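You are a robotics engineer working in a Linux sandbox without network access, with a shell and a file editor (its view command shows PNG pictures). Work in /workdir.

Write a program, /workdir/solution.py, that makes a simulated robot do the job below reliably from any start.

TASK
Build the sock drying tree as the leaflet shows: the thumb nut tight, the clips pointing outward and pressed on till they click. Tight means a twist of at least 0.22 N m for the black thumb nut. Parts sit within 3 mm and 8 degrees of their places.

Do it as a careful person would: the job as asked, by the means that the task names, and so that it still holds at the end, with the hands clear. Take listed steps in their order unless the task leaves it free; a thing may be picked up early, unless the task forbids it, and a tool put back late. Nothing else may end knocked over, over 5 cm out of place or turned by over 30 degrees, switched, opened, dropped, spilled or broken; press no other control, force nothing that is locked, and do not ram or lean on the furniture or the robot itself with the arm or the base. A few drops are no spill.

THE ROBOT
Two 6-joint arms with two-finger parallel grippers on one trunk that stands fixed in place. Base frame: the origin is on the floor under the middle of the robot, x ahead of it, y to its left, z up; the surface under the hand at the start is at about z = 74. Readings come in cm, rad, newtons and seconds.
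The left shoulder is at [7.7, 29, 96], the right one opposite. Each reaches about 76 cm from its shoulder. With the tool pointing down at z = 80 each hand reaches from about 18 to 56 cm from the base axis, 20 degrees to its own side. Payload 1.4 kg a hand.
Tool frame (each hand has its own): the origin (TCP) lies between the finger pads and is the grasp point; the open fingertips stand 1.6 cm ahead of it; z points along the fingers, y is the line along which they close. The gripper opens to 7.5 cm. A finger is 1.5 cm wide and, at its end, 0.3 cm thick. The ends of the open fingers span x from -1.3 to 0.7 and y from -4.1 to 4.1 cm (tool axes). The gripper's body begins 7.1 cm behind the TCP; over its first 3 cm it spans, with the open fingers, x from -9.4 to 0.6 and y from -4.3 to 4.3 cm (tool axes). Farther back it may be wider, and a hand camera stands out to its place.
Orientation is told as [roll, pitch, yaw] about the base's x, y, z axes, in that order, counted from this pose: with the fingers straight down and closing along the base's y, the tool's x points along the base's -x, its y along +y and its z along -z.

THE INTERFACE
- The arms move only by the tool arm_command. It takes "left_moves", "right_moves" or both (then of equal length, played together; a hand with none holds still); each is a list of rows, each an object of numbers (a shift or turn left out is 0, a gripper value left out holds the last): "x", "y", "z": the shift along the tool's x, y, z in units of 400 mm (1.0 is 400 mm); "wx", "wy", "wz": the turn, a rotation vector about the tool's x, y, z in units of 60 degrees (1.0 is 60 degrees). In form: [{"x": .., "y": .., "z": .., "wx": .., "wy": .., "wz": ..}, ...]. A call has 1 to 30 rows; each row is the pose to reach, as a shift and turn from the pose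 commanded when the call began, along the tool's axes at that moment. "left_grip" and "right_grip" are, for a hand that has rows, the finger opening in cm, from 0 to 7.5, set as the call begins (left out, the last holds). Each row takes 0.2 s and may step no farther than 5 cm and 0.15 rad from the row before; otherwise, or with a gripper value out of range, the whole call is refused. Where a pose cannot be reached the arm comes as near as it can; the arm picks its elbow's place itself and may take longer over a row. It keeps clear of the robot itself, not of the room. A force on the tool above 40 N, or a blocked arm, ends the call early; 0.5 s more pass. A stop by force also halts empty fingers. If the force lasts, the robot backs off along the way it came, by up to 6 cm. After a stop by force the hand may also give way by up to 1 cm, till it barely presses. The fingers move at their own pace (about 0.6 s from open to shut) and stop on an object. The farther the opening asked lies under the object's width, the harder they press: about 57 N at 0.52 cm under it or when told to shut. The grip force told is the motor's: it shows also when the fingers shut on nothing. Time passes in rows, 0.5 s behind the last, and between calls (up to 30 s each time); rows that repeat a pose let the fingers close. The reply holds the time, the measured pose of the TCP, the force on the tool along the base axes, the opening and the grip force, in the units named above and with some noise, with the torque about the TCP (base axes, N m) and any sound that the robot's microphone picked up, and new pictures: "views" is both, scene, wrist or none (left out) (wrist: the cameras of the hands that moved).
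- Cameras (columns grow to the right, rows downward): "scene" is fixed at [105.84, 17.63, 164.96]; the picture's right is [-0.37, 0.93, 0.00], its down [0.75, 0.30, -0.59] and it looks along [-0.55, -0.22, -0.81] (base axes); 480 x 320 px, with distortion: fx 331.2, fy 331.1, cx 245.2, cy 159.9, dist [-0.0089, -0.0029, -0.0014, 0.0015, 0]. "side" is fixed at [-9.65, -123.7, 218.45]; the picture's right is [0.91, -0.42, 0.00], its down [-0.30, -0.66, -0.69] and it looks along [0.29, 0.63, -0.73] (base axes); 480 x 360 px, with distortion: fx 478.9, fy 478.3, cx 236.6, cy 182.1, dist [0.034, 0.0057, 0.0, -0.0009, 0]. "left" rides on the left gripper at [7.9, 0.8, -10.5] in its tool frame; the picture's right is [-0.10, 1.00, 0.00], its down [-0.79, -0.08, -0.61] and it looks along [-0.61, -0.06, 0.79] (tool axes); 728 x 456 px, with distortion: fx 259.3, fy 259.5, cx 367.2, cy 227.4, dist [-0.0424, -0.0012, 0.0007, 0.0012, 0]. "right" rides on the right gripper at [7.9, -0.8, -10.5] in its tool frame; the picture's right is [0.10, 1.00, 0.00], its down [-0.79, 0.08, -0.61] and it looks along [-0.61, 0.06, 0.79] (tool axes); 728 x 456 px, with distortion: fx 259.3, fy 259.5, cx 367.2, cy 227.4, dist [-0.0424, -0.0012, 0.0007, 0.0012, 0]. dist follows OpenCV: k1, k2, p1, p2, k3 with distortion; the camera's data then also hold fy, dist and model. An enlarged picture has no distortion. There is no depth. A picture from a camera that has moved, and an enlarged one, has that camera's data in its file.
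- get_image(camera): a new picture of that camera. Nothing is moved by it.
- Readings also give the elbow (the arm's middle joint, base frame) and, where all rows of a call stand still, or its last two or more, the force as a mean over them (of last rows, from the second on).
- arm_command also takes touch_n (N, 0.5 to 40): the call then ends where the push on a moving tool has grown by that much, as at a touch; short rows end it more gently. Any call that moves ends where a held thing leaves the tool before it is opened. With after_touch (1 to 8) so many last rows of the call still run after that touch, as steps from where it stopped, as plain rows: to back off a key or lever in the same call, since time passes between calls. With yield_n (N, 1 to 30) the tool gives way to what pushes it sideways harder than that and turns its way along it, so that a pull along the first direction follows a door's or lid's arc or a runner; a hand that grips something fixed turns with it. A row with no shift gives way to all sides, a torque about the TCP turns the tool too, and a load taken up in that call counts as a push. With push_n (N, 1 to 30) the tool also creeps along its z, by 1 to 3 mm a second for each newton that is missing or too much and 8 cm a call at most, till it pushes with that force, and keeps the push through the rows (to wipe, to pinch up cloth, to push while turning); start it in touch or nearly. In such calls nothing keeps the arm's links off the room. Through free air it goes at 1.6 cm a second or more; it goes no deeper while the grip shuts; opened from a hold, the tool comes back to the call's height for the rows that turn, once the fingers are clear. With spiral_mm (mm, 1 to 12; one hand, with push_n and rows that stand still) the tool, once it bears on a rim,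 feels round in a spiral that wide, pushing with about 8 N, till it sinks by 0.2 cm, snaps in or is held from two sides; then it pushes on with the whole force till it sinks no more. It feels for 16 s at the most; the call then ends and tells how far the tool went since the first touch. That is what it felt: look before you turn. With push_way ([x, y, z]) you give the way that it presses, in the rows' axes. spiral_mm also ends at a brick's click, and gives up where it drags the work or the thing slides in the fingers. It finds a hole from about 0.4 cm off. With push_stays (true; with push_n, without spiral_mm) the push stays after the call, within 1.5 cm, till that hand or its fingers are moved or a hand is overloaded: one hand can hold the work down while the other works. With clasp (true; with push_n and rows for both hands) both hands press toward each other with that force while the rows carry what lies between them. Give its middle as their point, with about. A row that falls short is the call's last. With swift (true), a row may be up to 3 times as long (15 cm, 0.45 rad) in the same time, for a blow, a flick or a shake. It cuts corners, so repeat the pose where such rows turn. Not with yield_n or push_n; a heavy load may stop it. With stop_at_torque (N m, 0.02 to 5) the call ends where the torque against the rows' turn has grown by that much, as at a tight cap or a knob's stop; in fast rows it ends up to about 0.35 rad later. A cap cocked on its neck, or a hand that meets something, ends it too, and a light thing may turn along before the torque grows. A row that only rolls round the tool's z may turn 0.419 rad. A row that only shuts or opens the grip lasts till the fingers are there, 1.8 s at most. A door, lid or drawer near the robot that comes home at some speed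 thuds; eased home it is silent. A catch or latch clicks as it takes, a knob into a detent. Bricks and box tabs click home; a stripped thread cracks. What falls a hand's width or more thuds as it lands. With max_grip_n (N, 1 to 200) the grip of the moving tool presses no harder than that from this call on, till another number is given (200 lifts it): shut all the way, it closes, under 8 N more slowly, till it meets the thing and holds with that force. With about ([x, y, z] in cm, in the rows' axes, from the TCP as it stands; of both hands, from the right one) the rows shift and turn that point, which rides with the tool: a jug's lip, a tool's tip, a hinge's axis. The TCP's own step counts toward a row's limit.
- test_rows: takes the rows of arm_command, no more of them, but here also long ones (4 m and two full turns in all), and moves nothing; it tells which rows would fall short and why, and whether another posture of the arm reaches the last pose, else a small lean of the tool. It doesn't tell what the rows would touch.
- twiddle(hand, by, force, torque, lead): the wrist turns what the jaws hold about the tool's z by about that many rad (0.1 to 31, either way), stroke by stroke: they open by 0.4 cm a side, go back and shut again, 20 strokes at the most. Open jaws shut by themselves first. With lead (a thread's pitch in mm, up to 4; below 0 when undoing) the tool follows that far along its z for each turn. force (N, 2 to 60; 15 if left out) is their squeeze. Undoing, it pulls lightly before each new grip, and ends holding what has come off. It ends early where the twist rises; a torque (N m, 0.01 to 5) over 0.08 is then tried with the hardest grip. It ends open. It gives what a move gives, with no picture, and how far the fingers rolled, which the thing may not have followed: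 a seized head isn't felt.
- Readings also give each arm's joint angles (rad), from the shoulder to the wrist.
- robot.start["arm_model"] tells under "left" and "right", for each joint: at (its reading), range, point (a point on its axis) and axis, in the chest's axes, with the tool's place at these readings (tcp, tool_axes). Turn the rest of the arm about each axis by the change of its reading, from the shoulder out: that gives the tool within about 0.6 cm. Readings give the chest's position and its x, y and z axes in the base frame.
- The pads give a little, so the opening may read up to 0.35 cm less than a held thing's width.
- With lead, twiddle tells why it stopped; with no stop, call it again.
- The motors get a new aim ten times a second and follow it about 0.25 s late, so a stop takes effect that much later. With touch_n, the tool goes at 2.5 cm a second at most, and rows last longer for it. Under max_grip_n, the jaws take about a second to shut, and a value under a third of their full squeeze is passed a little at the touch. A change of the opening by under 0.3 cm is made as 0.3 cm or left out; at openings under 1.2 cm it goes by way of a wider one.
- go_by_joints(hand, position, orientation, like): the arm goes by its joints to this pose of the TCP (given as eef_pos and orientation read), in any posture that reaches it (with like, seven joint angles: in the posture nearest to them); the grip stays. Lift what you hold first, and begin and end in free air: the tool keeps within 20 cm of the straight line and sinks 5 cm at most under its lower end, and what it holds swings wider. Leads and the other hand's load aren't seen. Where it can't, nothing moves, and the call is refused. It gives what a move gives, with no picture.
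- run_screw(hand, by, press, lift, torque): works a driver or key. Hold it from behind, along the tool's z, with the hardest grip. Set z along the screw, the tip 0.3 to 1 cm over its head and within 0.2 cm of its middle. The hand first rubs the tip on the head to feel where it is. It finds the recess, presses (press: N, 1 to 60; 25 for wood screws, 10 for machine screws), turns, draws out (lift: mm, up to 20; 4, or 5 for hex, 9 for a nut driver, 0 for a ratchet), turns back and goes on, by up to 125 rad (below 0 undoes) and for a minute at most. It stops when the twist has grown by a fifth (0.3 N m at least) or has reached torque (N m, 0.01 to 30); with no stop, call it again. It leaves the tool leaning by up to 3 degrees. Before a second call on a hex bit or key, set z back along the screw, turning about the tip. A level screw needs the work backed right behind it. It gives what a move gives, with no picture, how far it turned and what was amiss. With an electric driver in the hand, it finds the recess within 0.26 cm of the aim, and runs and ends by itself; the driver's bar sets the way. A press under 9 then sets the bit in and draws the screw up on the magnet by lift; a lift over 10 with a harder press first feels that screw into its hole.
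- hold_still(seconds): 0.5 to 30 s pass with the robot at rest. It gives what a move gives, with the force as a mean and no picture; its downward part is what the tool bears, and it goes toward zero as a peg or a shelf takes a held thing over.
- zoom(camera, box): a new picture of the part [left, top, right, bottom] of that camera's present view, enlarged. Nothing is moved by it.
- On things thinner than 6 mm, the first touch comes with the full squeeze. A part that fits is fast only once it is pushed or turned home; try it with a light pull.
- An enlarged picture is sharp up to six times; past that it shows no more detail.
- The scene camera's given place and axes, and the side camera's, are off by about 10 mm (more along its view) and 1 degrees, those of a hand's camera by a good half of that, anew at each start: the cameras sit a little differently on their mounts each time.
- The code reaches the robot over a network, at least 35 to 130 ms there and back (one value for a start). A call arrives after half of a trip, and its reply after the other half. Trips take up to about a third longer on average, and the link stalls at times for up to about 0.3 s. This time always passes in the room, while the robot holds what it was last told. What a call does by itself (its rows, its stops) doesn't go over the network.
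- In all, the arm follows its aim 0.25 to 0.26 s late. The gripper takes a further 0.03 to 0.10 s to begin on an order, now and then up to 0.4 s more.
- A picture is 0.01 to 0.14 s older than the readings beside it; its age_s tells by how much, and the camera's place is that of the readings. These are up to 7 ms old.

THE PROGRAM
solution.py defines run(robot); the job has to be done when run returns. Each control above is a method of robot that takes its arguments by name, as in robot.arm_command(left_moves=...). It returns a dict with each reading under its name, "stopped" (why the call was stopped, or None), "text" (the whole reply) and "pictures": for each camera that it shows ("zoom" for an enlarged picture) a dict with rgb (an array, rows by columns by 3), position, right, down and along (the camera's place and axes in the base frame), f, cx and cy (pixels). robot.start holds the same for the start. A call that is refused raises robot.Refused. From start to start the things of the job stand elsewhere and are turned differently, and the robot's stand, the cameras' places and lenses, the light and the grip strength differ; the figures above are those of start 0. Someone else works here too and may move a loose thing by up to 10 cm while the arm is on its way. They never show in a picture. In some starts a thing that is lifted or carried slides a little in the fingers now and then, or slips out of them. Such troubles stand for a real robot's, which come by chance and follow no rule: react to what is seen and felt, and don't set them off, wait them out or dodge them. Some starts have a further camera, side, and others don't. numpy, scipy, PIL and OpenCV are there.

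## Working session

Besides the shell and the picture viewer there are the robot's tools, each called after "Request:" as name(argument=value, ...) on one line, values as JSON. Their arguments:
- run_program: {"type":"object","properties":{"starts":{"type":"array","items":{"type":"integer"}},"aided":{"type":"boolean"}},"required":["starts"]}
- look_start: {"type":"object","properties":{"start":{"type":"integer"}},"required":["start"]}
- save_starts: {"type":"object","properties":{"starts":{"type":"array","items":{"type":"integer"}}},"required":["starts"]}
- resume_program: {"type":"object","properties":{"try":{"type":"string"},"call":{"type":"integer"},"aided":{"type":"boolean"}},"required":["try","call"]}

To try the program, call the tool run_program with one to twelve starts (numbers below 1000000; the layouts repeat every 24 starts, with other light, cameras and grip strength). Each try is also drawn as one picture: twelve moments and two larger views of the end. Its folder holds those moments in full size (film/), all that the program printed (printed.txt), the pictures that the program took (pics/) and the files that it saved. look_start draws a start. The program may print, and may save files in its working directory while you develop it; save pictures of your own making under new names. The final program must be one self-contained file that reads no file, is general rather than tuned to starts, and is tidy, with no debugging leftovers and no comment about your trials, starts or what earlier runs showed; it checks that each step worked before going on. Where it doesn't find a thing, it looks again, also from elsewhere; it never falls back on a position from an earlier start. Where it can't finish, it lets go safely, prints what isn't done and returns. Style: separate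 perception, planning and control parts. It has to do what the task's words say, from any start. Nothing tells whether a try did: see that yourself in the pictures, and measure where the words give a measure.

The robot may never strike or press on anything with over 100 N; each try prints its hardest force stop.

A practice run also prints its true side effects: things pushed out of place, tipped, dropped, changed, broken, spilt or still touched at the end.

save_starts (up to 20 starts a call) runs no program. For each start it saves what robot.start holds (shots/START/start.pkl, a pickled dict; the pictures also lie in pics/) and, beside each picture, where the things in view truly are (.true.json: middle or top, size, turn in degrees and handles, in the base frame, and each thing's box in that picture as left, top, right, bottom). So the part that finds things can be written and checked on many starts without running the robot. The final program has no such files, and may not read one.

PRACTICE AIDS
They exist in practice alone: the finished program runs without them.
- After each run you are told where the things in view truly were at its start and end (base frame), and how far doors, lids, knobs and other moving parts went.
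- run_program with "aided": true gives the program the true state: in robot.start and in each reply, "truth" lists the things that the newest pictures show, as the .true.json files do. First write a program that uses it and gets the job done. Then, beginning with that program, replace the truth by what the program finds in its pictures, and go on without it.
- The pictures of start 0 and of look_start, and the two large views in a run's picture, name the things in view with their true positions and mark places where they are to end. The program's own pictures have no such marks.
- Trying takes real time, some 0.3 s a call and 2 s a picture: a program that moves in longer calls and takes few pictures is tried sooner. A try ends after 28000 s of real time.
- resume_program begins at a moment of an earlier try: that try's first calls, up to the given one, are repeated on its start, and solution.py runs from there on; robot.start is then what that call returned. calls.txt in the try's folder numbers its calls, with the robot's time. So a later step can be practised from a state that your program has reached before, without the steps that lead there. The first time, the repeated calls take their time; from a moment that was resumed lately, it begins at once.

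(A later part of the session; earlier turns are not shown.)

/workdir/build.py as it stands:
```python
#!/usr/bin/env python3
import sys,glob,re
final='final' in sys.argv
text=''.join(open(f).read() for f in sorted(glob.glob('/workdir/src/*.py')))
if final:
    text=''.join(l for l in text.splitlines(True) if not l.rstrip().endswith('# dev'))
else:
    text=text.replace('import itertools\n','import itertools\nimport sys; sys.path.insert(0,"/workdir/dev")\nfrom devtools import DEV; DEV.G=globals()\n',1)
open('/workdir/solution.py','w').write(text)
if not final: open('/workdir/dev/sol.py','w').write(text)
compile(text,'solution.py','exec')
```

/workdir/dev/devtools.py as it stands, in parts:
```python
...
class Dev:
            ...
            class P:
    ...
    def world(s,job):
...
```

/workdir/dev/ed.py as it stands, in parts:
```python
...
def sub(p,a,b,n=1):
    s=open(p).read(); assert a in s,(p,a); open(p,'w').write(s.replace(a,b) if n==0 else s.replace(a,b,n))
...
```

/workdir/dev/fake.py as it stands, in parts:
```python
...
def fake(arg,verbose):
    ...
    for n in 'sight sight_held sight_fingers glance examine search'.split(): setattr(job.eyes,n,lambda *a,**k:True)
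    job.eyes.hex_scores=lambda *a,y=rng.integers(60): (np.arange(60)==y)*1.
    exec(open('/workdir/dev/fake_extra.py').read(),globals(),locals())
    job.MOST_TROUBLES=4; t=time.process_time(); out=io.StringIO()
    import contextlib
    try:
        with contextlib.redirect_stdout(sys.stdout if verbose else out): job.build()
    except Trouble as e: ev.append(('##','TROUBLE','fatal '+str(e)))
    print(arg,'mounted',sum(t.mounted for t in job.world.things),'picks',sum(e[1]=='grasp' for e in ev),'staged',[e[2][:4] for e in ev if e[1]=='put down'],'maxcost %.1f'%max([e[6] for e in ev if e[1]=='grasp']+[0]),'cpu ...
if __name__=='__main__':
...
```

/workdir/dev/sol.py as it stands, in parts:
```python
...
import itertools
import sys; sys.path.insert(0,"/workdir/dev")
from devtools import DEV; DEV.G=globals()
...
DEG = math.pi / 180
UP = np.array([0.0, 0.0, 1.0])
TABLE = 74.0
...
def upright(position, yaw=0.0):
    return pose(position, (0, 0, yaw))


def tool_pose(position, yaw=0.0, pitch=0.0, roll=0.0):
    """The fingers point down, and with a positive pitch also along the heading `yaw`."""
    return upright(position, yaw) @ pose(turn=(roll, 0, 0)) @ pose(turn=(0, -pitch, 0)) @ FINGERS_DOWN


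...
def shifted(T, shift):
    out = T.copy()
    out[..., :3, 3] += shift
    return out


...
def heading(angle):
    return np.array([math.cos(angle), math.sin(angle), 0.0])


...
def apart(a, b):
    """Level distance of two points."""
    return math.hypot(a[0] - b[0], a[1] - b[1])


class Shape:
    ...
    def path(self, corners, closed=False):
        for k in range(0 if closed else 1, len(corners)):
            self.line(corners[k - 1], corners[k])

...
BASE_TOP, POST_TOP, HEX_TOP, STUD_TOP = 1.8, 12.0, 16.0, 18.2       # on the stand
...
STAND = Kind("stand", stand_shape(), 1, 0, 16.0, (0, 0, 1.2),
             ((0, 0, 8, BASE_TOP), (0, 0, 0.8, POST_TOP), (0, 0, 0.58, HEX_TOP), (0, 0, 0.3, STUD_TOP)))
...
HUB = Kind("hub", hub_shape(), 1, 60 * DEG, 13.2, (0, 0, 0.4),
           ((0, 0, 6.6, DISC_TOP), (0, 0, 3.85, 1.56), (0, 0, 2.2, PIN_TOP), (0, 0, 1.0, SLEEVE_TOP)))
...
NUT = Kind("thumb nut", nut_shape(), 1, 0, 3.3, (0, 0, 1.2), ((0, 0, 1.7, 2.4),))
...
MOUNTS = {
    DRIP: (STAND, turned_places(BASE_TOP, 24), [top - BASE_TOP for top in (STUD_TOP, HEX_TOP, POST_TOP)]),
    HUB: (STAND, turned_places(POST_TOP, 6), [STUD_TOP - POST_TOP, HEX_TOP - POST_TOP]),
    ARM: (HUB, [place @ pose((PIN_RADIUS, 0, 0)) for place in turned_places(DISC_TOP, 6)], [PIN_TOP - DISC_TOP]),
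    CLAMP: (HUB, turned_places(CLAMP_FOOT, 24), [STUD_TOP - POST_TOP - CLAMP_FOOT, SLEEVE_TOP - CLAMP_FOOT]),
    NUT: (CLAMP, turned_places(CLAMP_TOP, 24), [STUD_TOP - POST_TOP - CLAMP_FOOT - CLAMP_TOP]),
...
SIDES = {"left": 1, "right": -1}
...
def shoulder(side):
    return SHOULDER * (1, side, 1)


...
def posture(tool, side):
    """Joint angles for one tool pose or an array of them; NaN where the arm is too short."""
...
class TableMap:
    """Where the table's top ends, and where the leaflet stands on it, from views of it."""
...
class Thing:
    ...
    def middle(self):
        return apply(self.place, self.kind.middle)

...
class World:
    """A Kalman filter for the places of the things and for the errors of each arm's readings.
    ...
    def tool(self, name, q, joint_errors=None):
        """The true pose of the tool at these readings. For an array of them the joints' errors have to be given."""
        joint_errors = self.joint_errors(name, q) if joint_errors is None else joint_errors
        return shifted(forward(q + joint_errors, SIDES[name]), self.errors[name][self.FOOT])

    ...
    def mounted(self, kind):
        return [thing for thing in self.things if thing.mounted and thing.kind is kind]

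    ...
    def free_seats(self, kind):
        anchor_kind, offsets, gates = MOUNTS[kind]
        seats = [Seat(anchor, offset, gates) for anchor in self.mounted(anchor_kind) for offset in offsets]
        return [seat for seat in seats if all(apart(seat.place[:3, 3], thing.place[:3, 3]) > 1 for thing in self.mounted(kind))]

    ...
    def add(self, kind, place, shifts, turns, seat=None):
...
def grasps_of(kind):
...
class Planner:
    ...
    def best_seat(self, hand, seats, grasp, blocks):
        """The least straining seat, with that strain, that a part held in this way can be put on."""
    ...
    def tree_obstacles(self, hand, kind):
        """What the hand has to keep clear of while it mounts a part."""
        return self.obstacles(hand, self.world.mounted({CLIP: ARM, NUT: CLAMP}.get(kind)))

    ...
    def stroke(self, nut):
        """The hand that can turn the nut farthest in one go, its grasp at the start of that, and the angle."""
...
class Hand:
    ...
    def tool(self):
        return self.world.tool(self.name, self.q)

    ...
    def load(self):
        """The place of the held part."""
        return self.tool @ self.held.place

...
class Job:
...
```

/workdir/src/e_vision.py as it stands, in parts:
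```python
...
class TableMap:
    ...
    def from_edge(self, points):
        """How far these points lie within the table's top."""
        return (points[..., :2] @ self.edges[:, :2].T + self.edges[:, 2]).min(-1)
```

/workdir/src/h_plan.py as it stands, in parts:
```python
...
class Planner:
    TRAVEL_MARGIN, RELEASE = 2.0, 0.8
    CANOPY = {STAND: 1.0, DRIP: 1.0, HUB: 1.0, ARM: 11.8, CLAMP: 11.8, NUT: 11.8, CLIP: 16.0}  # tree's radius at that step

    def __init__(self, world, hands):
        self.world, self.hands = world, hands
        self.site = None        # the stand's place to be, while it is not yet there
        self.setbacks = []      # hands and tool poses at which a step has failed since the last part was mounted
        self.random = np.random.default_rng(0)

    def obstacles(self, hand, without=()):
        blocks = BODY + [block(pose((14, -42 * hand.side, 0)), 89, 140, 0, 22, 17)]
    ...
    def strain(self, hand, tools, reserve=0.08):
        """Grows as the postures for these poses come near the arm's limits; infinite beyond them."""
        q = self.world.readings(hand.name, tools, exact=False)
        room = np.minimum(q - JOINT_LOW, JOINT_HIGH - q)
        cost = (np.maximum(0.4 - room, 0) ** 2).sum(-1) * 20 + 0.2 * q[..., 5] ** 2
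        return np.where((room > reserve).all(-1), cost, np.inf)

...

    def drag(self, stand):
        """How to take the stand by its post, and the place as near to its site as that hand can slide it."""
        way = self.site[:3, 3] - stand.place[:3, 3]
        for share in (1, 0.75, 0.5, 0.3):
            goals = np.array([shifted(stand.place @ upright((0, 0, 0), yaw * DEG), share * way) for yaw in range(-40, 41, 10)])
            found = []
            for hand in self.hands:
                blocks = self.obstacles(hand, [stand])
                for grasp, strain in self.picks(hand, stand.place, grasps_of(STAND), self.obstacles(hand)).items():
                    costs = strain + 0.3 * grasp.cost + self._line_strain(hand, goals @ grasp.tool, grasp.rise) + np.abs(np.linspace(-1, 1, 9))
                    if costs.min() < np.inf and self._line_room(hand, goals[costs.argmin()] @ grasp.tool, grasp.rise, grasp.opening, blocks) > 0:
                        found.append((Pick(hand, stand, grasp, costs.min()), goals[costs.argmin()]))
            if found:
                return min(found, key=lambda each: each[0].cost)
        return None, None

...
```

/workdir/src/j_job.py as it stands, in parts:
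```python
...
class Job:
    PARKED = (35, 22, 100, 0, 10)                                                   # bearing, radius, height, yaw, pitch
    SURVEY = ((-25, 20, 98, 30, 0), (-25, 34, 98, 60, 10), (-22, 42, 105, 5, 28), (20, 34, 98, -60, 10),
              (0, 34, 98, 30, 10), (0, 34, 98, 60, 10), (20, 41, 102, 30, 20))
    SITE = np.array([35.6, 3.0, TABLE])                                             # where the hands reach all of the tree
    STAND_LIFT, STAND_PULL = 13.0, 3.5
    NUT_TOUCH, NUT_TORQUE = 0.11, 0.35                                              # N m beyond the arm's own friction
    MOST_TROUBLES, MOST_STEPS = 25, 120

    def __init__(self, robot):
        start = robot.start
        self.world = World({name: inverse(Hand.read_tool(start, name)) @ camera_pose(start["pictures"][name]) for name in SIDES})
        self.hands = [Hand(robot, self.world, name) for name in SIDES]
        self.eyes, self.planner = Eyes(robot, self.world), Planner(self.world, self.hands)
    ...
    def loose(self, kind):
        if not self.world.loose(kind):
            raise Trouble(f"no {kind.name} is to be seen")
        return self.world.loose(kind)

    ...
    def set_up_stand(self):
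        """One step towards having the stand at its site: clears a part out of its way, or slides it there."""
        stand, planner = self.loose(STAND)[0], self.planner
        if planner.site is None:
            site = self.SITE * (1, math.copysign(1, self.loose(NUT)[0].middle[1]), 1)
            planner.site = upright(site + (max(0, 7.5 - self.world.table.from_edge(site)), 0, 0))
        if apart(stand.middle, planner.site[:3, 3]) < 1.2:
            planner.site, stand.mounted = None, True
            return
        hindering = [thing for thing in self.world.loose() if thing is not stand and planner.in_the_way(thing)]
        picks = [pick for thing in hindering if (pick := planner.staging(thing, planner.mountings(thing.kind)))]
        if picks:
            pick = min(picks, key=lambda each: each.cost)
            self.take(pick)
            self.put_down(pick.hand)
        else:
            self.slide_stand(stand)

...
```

```bash
cd /workdir && cat > dev/t_site.py <<'EOF'
import sys,pickle; sys.path.insert(0,'/workdir/dev')
from sol import *
class R: start=pickle.load(open('/workdir/shots/0/start.pkl','rb')); Refused=KeyError
job=Job(R); w=job.world; P=job.planner; w.table=TableMap.__new__(TableMap); w.table.leaflet=upright((70,0,74)); Z=(0,0,0)
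def seterr(n,d4,d5=0):
    side=SIDES[n]; w.errors[n]=np.r_[np.array([-.35*d5,-.5,-.4,d4+.6,d5,0])*DEG,World.SAG_MEAN,np.zeros(9)]
    t=tool_pose(shoulder(side)+(35,0,-8)); w.errors[n][18:]=t[:3,3]-w.tool(n,posture(t,side))[:3,3]
def put(kind,k=0):
    s=w.free_seats(kind)[k]; return w.add(kind,s.place,Z,Z,s)
def best(kind,seats):
    return min(P.best_seat(h,seats,g,B)[1]+g.cost for h in job.hands for B in [P.tree_obstacles(h,kind)] for g in grasps_of(kind) if g.exact)
def test(x,y):
    out={k:0 for k in MOUNTS}
    for yaw in (0,20,40):
        w.things.clear(); w.add(STAND,upright((x,y,74),yaw*DEG),Z,Z).mounted=True
        for kind in MOUNTS:
            S=w.free_seats(kind)
            if kind.slender: out[kind]=max(out[kind],*[best(kind,[s]) for s in S])
            elif yaw==0 or kind is HUB: out[kind]=max(out[kind],best(kind,S))
            for _ in range(kind.count): t=put(kind)
            if kind is NUT and yaw==0: t.place=shifted(t.place,.4*UP); sw=P.stroke(t)[2]
    return 'D%.0f H%.0f A%.0f C%.0f N%.0f c%.0f s%3.0f'%(*np.minimum(list(out.values()),99),sw/DEG)
dl,dr=map(float,sys.argv[1:3]); seterr('left',dl); seterr('right',dr); out=[f'left {dl} right {dr}']
for x in (32.5,34,35.6,37.5): out.append(f'{x:4} '+' | '.join(test(x,y) for y in (-2,-4,-6,-8,-11)))
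print('\n'.join(out))
EOF
echo "0 0 -6 -6 6 6 -6 6" | xargs -P2 -n2 python3 dev/t_site.py
```

```text
left -6.0 right -6.0
32.5 D2 H1 A1 C0 N2 c1 s  0 | D1 H1 A1 C0 N2 c1 s220 | D1 H1 A1 C0 N2 c1 s220 | D1 H1 A1 C0 N2 c1 s220 | D1 H0 A1 C0 N1 c1 s220
  34 D2 H1 A1 C0 N2 c1 s  0 | D2 H1 A1 C0 N2 c1 s220 | D1 H1 A1 C0 N2 c1 s220 | D1 H1 A1 C0 N2 c1 s220 | D1 H0 A1 C0 N1 c1 s220
35.6 D2 H1 A1 C1 N4 c2 s  0 | D2 H1 A1 C0 N2 c1 s  0 | D2 H1 A1 C0 N2 c1 s220 | D1 H1 A1 C0 N2 c1 s220 | D1 H1 A1 C0 N2 c1 s220
37.5 D2 H1 A1 C1 N99 c2 s  0 | D2 H1 A1 C1 N99 c2 s  0 | D2 H1 A1 C0 N3 c1 s  0 | D2 H1 A1 C0 N2 c1 s 90 | D1 H1 A1 C0 N2 c1 s220
left 0.0 right 0.0
32.5 D1 H0 A1 C0 N1 c1 s220 | D1 H0 A1 C0 N1 c1 s220 | D1 H0 A1 C0 N1 c1 s220 | D1 H0 A1 C0 N1 c1 s220 | D1 H0 A1 C0 N0 c1 s220
  34 D1 H0 A1 C0 N1 c1 s220 | D1 H0 A1 C0 N1 c1 s220 | D1 H0 A1 C0 N1 c1 s220 | D1 H0 A1 C0 N1 c1 s220 | D1 H0 A1 C0 N1 c1 s220
35.6 D1 H0 A1 C0 N1 c1 s220 | D1 H0 A1 C0 N1 c1 s220 | D1 H0 A1 C0 N1 c1 s220 | D1 H0 A1 C0 N1 c1 s220 | D1 H0 A1 C0 N1 c1 s220
37.5 D1 H1 A1 C0 N2 c1 s220 | D1 H1 A1 C0 N1 c1 s220 | D1 H0 A1 C0 N1 c1 s220 | D1 H0 A1 C0 N1 c1 s220 | D1 H0 A1 C0 N1 c1 s220
left -6.0 right 6.0
32.5 D1 H0 A1 C0 N0 c1 s220 | D1 H0 A1 C0 N0 c1 s220 | D1 H0 A1 C0 N0 c1 s220 | D1 H0 A1 C0 N0 c1 s220 | D1 H0 A1 C0 N0 c1 s220
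  34 D1 H0 A1 C0 N1 c1 s220 | D1 H0 A1 C0 N0 c1 s220 | D1 H0 A1 C0 N0 c1 s220 | D1 H0 A1 C0 N0 c1 s220 | D1 H0 A1 C0 N0 c1 s220
35.6 D1 H0 A1 C0 N1 c1 s220 | D1 H0 A1 C0 N0 c1 s220 | D1 H0 A1 C0 N0 c1 s220 | D1 H0 A1 C0 N0 c1 s220 | D1 H0 A1 C0 N0 c1 s220
37.5 D1 H0 A1 C0 N1 c1 s220 | D1 H0 A1 C0 N1 c1 s220 | D1 H0 A1 C0 N0 c1 s220 | D1 H0 A1 C0 N0 c1 s220 | D1 H0 A1 C0 N0 c1 s220
left 6.0 right 6.0
32.5 D1 H0 A1 C0 N0 c1 s220 | D1 H0 A1 C0 N0 c1 s220 | D1 H0 A1 C0 N0 c1 s220 | D1 H0 A1 C0 N0 c1 s220 | D1 H0 A1 C0 N0 c1 s220
  34 D1 H0 A1 C0 N1 c1 s220 | D1 H0 A1 C0 N0 c1 s220 | D1 H0 A1 C0 N0 c1 s220 | D1 H0 A1 C0 N0 c1 s220 | D1 H0 A1 C0 N0 c1 s220
35.6 D1 H0 A1 C0 N1 c1 s220 | D1 H0 A1 C0 N0 c1 s220 | D1 H0 A1 C0 N0 c1 s220 | D1 H0 A1 C0 N0 c1 s220 | D1 H0 A1 C0 N0 c1 s220
37.5 D1 H0 A1 C0 N1 c1 s220 | D1 H0 A1 C0 N1 c1 s220 | D1 H0 A1 C0 N0 c1 s220 | D1 H0 A1 C0 N0 c1 s220 | D1 H0 A1 C0 N0 c1 s220
```

```bash
cd /workdir && cat > /tmp/e6.py <<'EOF'
import sys; sys.path.insert(0,'/workdir/dev')
from ed import sub,cut
sub('src/h_plan.py','''    def drag(self, stand):
''','''    def choose_site(self, nut):
        """A place for the stand: as near the middle, for both hands to reach the tree, as lets the hand on the nut's side turn it."""
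        hand = min(self.hands, key=lambda each: apart(shoulder(each.side), nut.middle))
        for aside in range(3, 15):
            site = np.array([self.SITE_AHEAD, aside * hand.side, TABLE])
            site[0] += max(0, 7.5 - self.world.table.from_edge(site))
            bearing = math.atan2(*(site - shoulder(hand.side))[1::-1])
            if self.strain(hand, tool_pose(site + 1.5 * heading(bearing) + (STUD_TOP + 1) * UP, bearing)) < np.inf:
                break
        return upright(site)

    def drag(self, stand):
''')
sub('src/h_plan.py','''    TRAVEL_MARGIN, RELEASE = 2.0, 0.8
''','''    TRAVEL_MARGIN, RELEASE = 2.0, 0.8
    SITE_AHEAD = 35.6           # leaves room for a hand between the tree and the robot
''')
f='src/j_job.py'
sub(f,"    SITE = np.array([35.6, 3.0, TABLE])                                             # where the hands reach all of the tree\n","")
sub(f,"""            site = self.SITE * (1, math.copysign(1, self.loose(NUT)[0].middle[1]), 1)
            planner.site = upright(site + (max(0, 7.5 - self.world.table.from_edge(site)), 0, 0))
""","""            planner.site = planner.choose_site(self.loose(NUT)[0])
""")
sub('dev/fake.py',"print(arg,'mounted'","print(arg,[t.middle[:2].round(0) for t in job.world.mounted(STAND)][:1],'mounted'")
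EOF
python3 /tmp/e6.py && ./build.py; seq 0 47 | xargs -P2 -n24 python3 dev/fake.py 2>&1| sed "s/array//; s/', '/ /g" | cut -c1-220 | sort -n
```

```text
0 [([36., -4.])] mounted 17 picks 23 staged ['arm arm clip arm arm clip'] maxcost 7.2 cpu 16 []
1 [([36., -3.])] mounted 17 picks 20 staged ['clip arm arm'] maxcost 14.4 cpu 14 []
2 [([36., -3.])] mounted 17 picks 22 staged ['arm arm clip clip clip'] maxcost 3.0 cpu 19 []
3 [([36., -3.])] mounted 17 picks 22 staged ['clip clip arm clip arm'] maxcost 10.0 cpu 22 []
4 [([36., -3.])] mounted 17 picks 24 staged ['clip clip arm clip arm arm clip'] maxcost 5.8 cpu 23 []
5 [([36., -3.])] mounted 17 picks 24 staged ['hub arm arm arm thum clip clip'] maxcost 10.8 cpu 16 []
6 [([36., -3.])] mounted 17 picks 24 staged ['clip thum clip clip clip arm thum'] maxcost 7.7 cpu 25 []
7 [([36., -3.])] mounted 17 picks 24 staged ['arm clip clip clip arm arm clip'] maxcost 8.8 cpu 21 []
8 [([36., -4.])] mounted 17 picks 23 staged ['arm arm clip arm thum clip'] maxcost 5.4 cpu 20 []
9 [([36., -3.])] mounted 17 picks 22 staged ['arm arm arm arm clip'] maxcost 6.2 cpu 21 []
10 [([36., -4.])] mounted 17 picks 23 staged ['clam arm arm arm arm clip'] maxcost 9.2 cpu 22 []
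11 [([36., -3.])] mounted 17 picks 22 staged ['arm clip clip arm clip'] maxcost 8.7 cpu 20 []
12 [([36., -4.])] mounted 17 picks 23 staged ['arm arm clip clip arm arm'] maxcost 5.3 cpu 25 []
13 [([36., -5.])] mounted 17 picks 24 staged ['clip clip arm drip arm thum clip'] maxcost 8.7 cpu 21 []
14 [([36., -3.])] mounted 17 picks 24 staged ['clip clip arm arm drip arm clip'] maxcost 8.2 cpu 22 []
15 [([36., -3.])] mounted 17 picks 23 staged ['arm clip clip arm clip clip'] maxcost 12.6 cpu 19 []
16 [([36., -3.])] mounted 17 picks 22 staged ['clip arm clip clam clip'] maxcost 10.5 cpu 17 []
17 [([36., -3.])] mounted 17 picks 24 staged ['arm arm clip arm thum clip clip'] maxcost 4.1 cpu 23 []
18 [([ 36., -10.])] mounted 17 picks 23 staged ['clip arm clip arm clip clip'] maxcost 8.2 cpu 19 []
19 [([36., -3.])] mounted 17 picks 24 staged ['arm arm arm arm drip clam clip'] maxcost 7.7 cpu 22 []
20 [([36., -3.])] mounted 17 picks 22 staged ['clip arm arm thum clip'] maxcost 13.6 cpu 16 []
21 [([36., -4.])] mounted 17 picks 25 staged ['clip clip clip clip arm clam clip clip'] maxcost 7.6 cpu 23 []
22 [([36., -3.])] mounted 17 picks 24 staged ['arm clip clip clip arm arm thum'] maxcost 16.8 cpu 21 []
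23 [([36., -3.])] mounted 17 picks 23 staged ['arm clip arm clip arm clip'] maxcost 7.8 cpu 21 []
24 [([36., -3.])] mounted 17 picks 24 staged ['arm arm clip arm arm clip clip'] maxcost 9.1 cpu 16 []
25 [([36., -4.])] mounted 17 picks 20 staged ['clip arm arm'] maxcost 14.5 cpu 13 []
26 [([ 36., -10.])] mounted 17 picks 24 staged ['clip arm thum clip clip arm clip'] maxcost 4.6 cpu 24 []
27 [([36., -3.])] mounted 17 picks 21 staged ['clip clip arm clip'] maxcost 10.5 cpu 21 []
28 [([36., -3.])] mounted 17 picks 24 staged ['clip clip arm clip arm arm clip'] maxcost 6.1 cpu 22 []
29 [([36., -4.])] mounted 17 picks 25 staged ['hub arm arm drip arm arm clip clip'] maxcost 11.3 cpu 21 []
30 [([36., -3.])] mounted 17 picks 24 staged ['clip thum clip clip clip arm clip'] maxcost 5.1 cpu 22 []
31 [([36., -4.])] mounted 17 picks 23 staged ['clip arm clip clip clip clip'] maxcost 9.1 cpu 19 []
32 [([36., -3.])] mounted 17 picks 21 staged ['arm arm clip clip'] maxcost 5.8 cpu 19 []
33 [([36., -3.])] mounted 17 picks 23 staged ['arm arm arm arm arm clip'] maxcost 4.3 cpu 21 []
34 [([36., -3.])] mounted 17 picks 24 staged ['clam thum arm arm arm arm clip'] maxcost 8.2 cpu 25 []
35 [([36., -4.])] mounted 17 picks 22 staged ['clip arm clip arm clip'] maxcost 9.1 cpu 20 []
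36 [([36.,  5.])] mounted 17 picks 26 staged ['arm arm clip arm clip thum arm arm clip'] maxcost 8.1 cpu 30 []
37 [([36., -3.])] mounted 17 picks 23 staged ['clip thum clip arm drip arm'] maxcost 9.8 cpu 22 []
38 [([36., -4.])] mounted 17 picks 26 staged ['clip arm arm clip drip arm arm thum clip'] maxcost 8.9 cpu 22 []
39 [([36., -3.])] mounted 17 picks 24 staged ['clip arm clip arm clam clip clip'] maxcost 11.3 cpu 20 []
40 [([36., -3.])] mounted 17 picks 21 staged ['clip arm clip clip'] maxcost 10.8 cpu 17 []
41 [([36., -3.])] mounted 17 picks 24 staged ['arm arm arm clip arm thum clip'] maxcost 3.8 cpu 23 []
42 [([36., -4.])] mounted 17 picks 21 staged ['arm arm arm clip'] maxcost 8.6 cpu 19 []
43 [([36., -4.])] mounted 17 picks 25 staged ['arm arm arm drip arm clam clip clip'] maxcost 9.4 cpu 22 []
44 [([36., -4.])] mounted 17 picks 22 staged ['clip thum arm arm clip'] maxcost 12.2 cpu 17 []
45 [([36., -4.])] mounted 17 picks 23 staged ['clip clip clip clip arm clam'] maxcost 7.6 cpu 22 []
46 [([36., -4.])] mounted 17 picks 25 staged ['arm clip clip clip arm arm arm clip'] maxcost 15.7 cpu 22 []
47 [([36., -3.])] mounted 17 picks 22 staged ['arm clip arm clip clip'] maxcost 8.0 cpu 21 []
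```

```bash
cd /workdir && cat dev/cfg.py && ls src && wc -l src/*.py && ls runs | tail -5 && df -h . | tail -1
```

```text
RESUME='/workdir/dev/resume.pkl'
STOP=None
TROUBLES=12
EXTRA='/workdir/dev/scen3.py'
a_geom.py
b_shape.py
c_parts.py
d_robot.py
e_vision.py
f_world.py
g_eyes.py
h_plan.py
i_hand.py
j_job.py
   118 src/a_geom.py
   120 src/b_shape.py
   201 src/c_parts.py
   114 src/d_robot.py
   381 src/e_vision.py
   222 src/f_world.py
   258 src/g_eyes.py
   427 src/h_plan.py
   177 src/i_hand.py
   548 src/j_job.py
  2566 total
032_start97
032_start98
032_start99
033_start5
033_start9
/dev/vda        252G   13G   69G  16% /
```

```bash
cd /workdir && printf "RESUME='/workdir/dev/resume.pkl'\nSTOP=None\nTROUBLES=12\n" > dev/cfg.py && cat dev/devtools.py && ./build.py && ls dev/resume.pkl
```

```text
import numpy as np, cv2, pickle, time, os, sys
np.set_printoptions(precision=2,suppress=True,linewidth=200)
class DevStop(Exception): pass
class Dev:
    Stop=DevStop
    def __init__(s): s.n=0; s.k=0; s.f=None; s.G=None; s.truth=None; s.t0=time.time(); s.clock=0; s.moves=[]
    def begin(s,robot):
        os.makedirs('dbg',exist_ok=True); s.f=open('dbg/log.txt','w',buffering=1); s.robot=robot; s.state=None
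        cfg=dict(); exec(open('/workdir/dev/cfg.py').read(),cfg); s.cfg=cfg
        if robot.start.get('clock',1)>0.5 or 'left_eef_pos' not in robot.start:
            s.state=pickle.load(open(cfg['RESUME'],'rb')); s.n=s.state['n']; s.k=s.state['k']
            class P:
                start=s.state['start']
                def __getattr__(_,a): return getattr(robot,a)
            s.robot=P()
        return s.robot
    def checkpoint(s,job):
        w=job.world; T=w.things
        st=dict(n=s.n,k=s.k,start=s.robot.start,errors=w.errors,mounts=w.mounts,cov=w.covariance,table=w.table and w.table.__dict__,
            things=[dict(t.__dict__,kind=t.kind.name,seat=t.seat and (T.index(t.seat.anchor),t.seat.offset,t.seat.gates)) for t in T],
            hands=[dict({k:v for k,v in h.__dict__.items() if k not in('robot','world','held')},held=h.held and dict(h.held.__dict__,kind=h.held.kind.name)) for h in job.hands],gains=job.eyes.gains,site=job.planner.site,
            setbacks=job.planner.setbacks,job={k:v for k,v in job.__dict__.items() if isinstance(v,(bool,int,float,np.ndarray))},active=job.active and job.active.name)
        pickle.dump(st,open(f'dbg/ck{s.n:04d}.pkl','wb')); s.log('checkpoint',s.n,'sim %.0f real %.0f'%(s.clock,time.time()-s.t0))
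        stop=s.cfg.get('STOP')
        if stop and sum(t.mounted for t in T)>=stop: s.world(job); job.MOST_TROUBLES=-1; raise DevStop
    def restore(s,job,st=None):
        st=st or s.state; G=s.G
        if getattr(s,'cfg',{}).get('EXTRA'): exec(open(s.cfg['EXTRA']).read(),dict(G,job=job))
        if not st: return
        w=job.world; K={k.name:k for k in G['KINDS']}
        w.errors,w.mounts,w.covariance=st['errors'],st['mounts'],st['cov']
        if len(w.errors['left'])==18:
            w.errors={n:np.r_[e,0,0,0] for n,e in w.errors.items()}; ix=[18]*3+[42]*3; w.covariance=np.insert(np.insert(w.covariance,ix,0,0),ix,0,1)
        if st['table']: w.table=G['TableMap'].__new__(G['TableMap']); w.table.__dict__.update(st['table']); w.table.__dict__.setdefault('edges',np.array([[1,0,-26.],[0,1,68],[0,-1,48]]))
        for d in st['things']:
            t=G['Thing'](None,None,None); t.__dict__.update(d); t.kind=K[d['kind']]; w.things.append(t)
        for t in w.things:
            if t.seat: t.seat=G['Seat'](w.things[t.seat[0]],*t.seat[1:])
        for h,d in zip(job.hands,st['hands']):
            h.__dict__.update(d)
            if h.held: h.held=G['Held'](**dict(h.held,kind=K[h.held['kind']]))
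            if h.name==st['active']: job.active=h
        job.eyes.gains=st['gains']; job.planner.site=st['site']; job.planner.setbacks=st.get('setbacks',[]); job.__dict__.update(st['job'])
        if hasattr(job,'after_restore'): job.after_restore()
    def trouble(s,job,t):
        import traceback
        s.log('TROUBLE',t,[f.name for f in traceback.extract_tb(t.__traceback__)]); s.troubles=getattr(s,'troubles',0)+1
        if s.troubles>s.cfg.get('TROUBLES',99): s.world(job); raise DevStop
    def guard(s):
        import contextlib; return contextlib.suppress(DevStop)
    def call(s): s.n+=1
    def note(s,*a):
        if s.f: print(f'{s.n:4d}',*[round(float(x),3) if isinstance(x,(float,np.floating)) else 'seen' if type(x).__name__=='Fit' else x for x in a],file=s.f)
    def log(s,*a): s.note('##',*a)
    def reply(s,hand,r):
        s.clock=r.get('clock',0)
        extra=[l for l in r['text'].split('\n') if not l.startswith(('left_','right_','chest','clock','stops so far')) and 'joints allow' not in l and l.strip()]
        if extra or r['stopped']: s.log('reply',r['stopped'],extra)
    def follow(s,h,goal,shake):
        s.note('move' if shake is None else 'ease',h.name[0],h.tool[:3,3],'miss',np.round((h.q-goal)*1000,1),'F',h.force,'T',h.torque,'w',h.width)
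    def raw(s,view): return cv2.imencode('.jpg',np.ascontiguousarray(view.raw),[1,96,cv2.IMWRITE_JPEG_SAMPLING_FACTOR,cv2.IMWRITE_JPEG_SAMPLING_FACTOR_444])[1]
    def fit(s,name,view,shape,guess,spread,blockers,starts,fit):
        if not view or not fit: s.note('fit',name,'no view'); return
        G=s.G; d=G['between'](guess,fit.place); s.k+=1
        s.note('fit',s.k,name,'OK' if fit.good else 'BAD','seen %.1f out %.2f det %.2f col %.2f'%(fit.seen,fit.outline,fit.detail,fit.colour),'at',fit.place[:3,3],'yaw %.1f tilt %.1f'%(G['yaw_of'](fit.place)*57.3,G['tilt_of'](fit.place)*57.3),'d',d[:3]*10,d[3:]*57.3)
        if not s.f: return
        pickle.dump(dict(n=s.n,name=name,lens=(view.place,view.focal,view.centre,view.bend),gain=view.gain,raw=s.raw(view),shape=s.key(shape),guess=guess,spread=spread,blockers=[(s.key(a),b) for a,b in blockers],starts=starts,place=fit.place),open(f'dbg/f{s.k:03d}.pkl','wb'))
    def key(s,shape):
        for k in s.G['KINDS']:
            if k.shape is shape: return k.name
        return float(2*np.abs(shape.corners[0][:,1]).min())
    def draw(s,view,shape,place,blockers,text):
        im=np.ascontiguousarray((np.clip(view.rgb,0,1)*255).astype(np.uint8)[:,:,::-1]); e=s.G['visible_edges'](view,shape,place,blockers)
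        for u,o in zip(e.pixels,e.outline): cv2.circle(im,tuple(np.round(u*8).astype(int).tolist()),7,(255,0,255) if o else (255,255,0),-1,cv2.LINE_AA,3)
        cv2.putText(im,text,(4,445),0,.7,(0,255,255),2); return im
    def glance(s,view,covered,found):
        found=[(p.kind,p.pixel,p.yaw) for p in found]
        s.k+=1; s.note('glance',s.k,[k.name for k,_,_ in found])
        if not s.f: return
        im=np.ascontiguousarray((np.clip(view.rgb,0,1)*255).astype(np.uint8)[:,:,::-1]); cv2.drawContours(im,cv2.findContours(covered,0,1)[0],-1,(0,255,255),1)
        for k,u,y in found: cv2.putText(im,k.name[:4],tuple(u.astype(int).tolist()),0,.45,(255,0,255),1)
        cv2.putText(im,str(s.k),(4,445),0,.7,(0,255,255),2); cv2.imwrite(f'dbg/f{s.k:03d}.jpg',im)
        pickle.dump(dict(n=s.n,name='glance',lens=(view.place,view.focal,view.centre,view.bend),gain=view.gain,raw=s.raw(view),covered=np.packbits(covered)),open(f'dbg/f{s.k:03d}.pkl','wb'))
    def hexagon(s,view,stand,yaws,scores,blockers):
        s.k+=1; s.note('hex',s.k,'best %.0f'%(yaws[scores.argmax()]*57.3),np.round(scores[::3],1))
        if view and s.f:
            im=np.ascontiguousarray((np.clip(view.rgb,0,1)*255).astype(np.uint8)[:,:,::-1]); cv2.imwrite(f'dbg/f{s.k:03d}.jpg',im)
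            pickle.dump(dict(n=s.n,name='hex',lens=(view.place,view.focal,view.centre,view.bend),gain=view.gain,raw=s.raw(view),place=stand.place,blockers=[(s.key(a),b) for a,b in blockers]),open(f'dbg/f{s.k:03d}.pkl','wb'))
    def world(s,job):
        G=s.G; w=job.world
        for t in sorted(w.things,key=lambda t:t.kind.name):
            c={'arm':4.3,'clip':2.2}.get(t.kind.name,0); s.log('thing',t.kind.name,G['apply'](t.place,(c,0,0)),'yaw %.1f tilt %.1f'%(G['yaw_of'](t.place)*57.3,G['tilt_of'](t.place)*57.3),t.sightings,'mounted'*t.mounted)
        for h in job.hands: s.log('cal',h.name,w.errors[h.name][:12]*57.3,'foot',w.errors[h.name][18:],'mount',G['between'](h.given_mount,w.mounts[h.name])*[1,1,1,57,57,57],'bias',h.bias*1000)
        if w.table:
            L=w.table.leaflet; s.log('leaflet',None if L is None else (L[:3,3],round(G['yaw_of'](L)*57.3)))
            inl=w.table.from_edge(np.stack(np.meshgrid(*map(np.arange,w.table.SIZE),indexing='ij'),-1)*.5+w.table.ORIGIN); s.log('edges',w.table.edges.ravel()); im=cv2.cvtColor(np.clip((inl*20+80)*(inl>0),0,255).astype(np.uint8),8); P=lambda p:tuple(((p[:2]-w.table.ORIGIN)/w.table.CELL)[::-1].astype(int).tolist())
            for t in w.things:
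                for p in G['apply'](t.place,t.kind.probes): cv2.circle(im,P(p),1,(0,0,255),-1)
            if L is not None: cv2.line(im,P(G['apply'](L,(0,21,0))),P(G['apply'](L,(0,-21,0))),(0,255,0),1)
            cv2.imwrite('dbg/map.png',im)
        s.log('time real %.0f cpu %.0f sim %.0f'%(time.time()-s.t0,time.process_time(),s.clock)); pickle.dump(s.moves,open('dbg/moves.pkl','wb'))
DEV=Dev()
dev/resume.pkl
```

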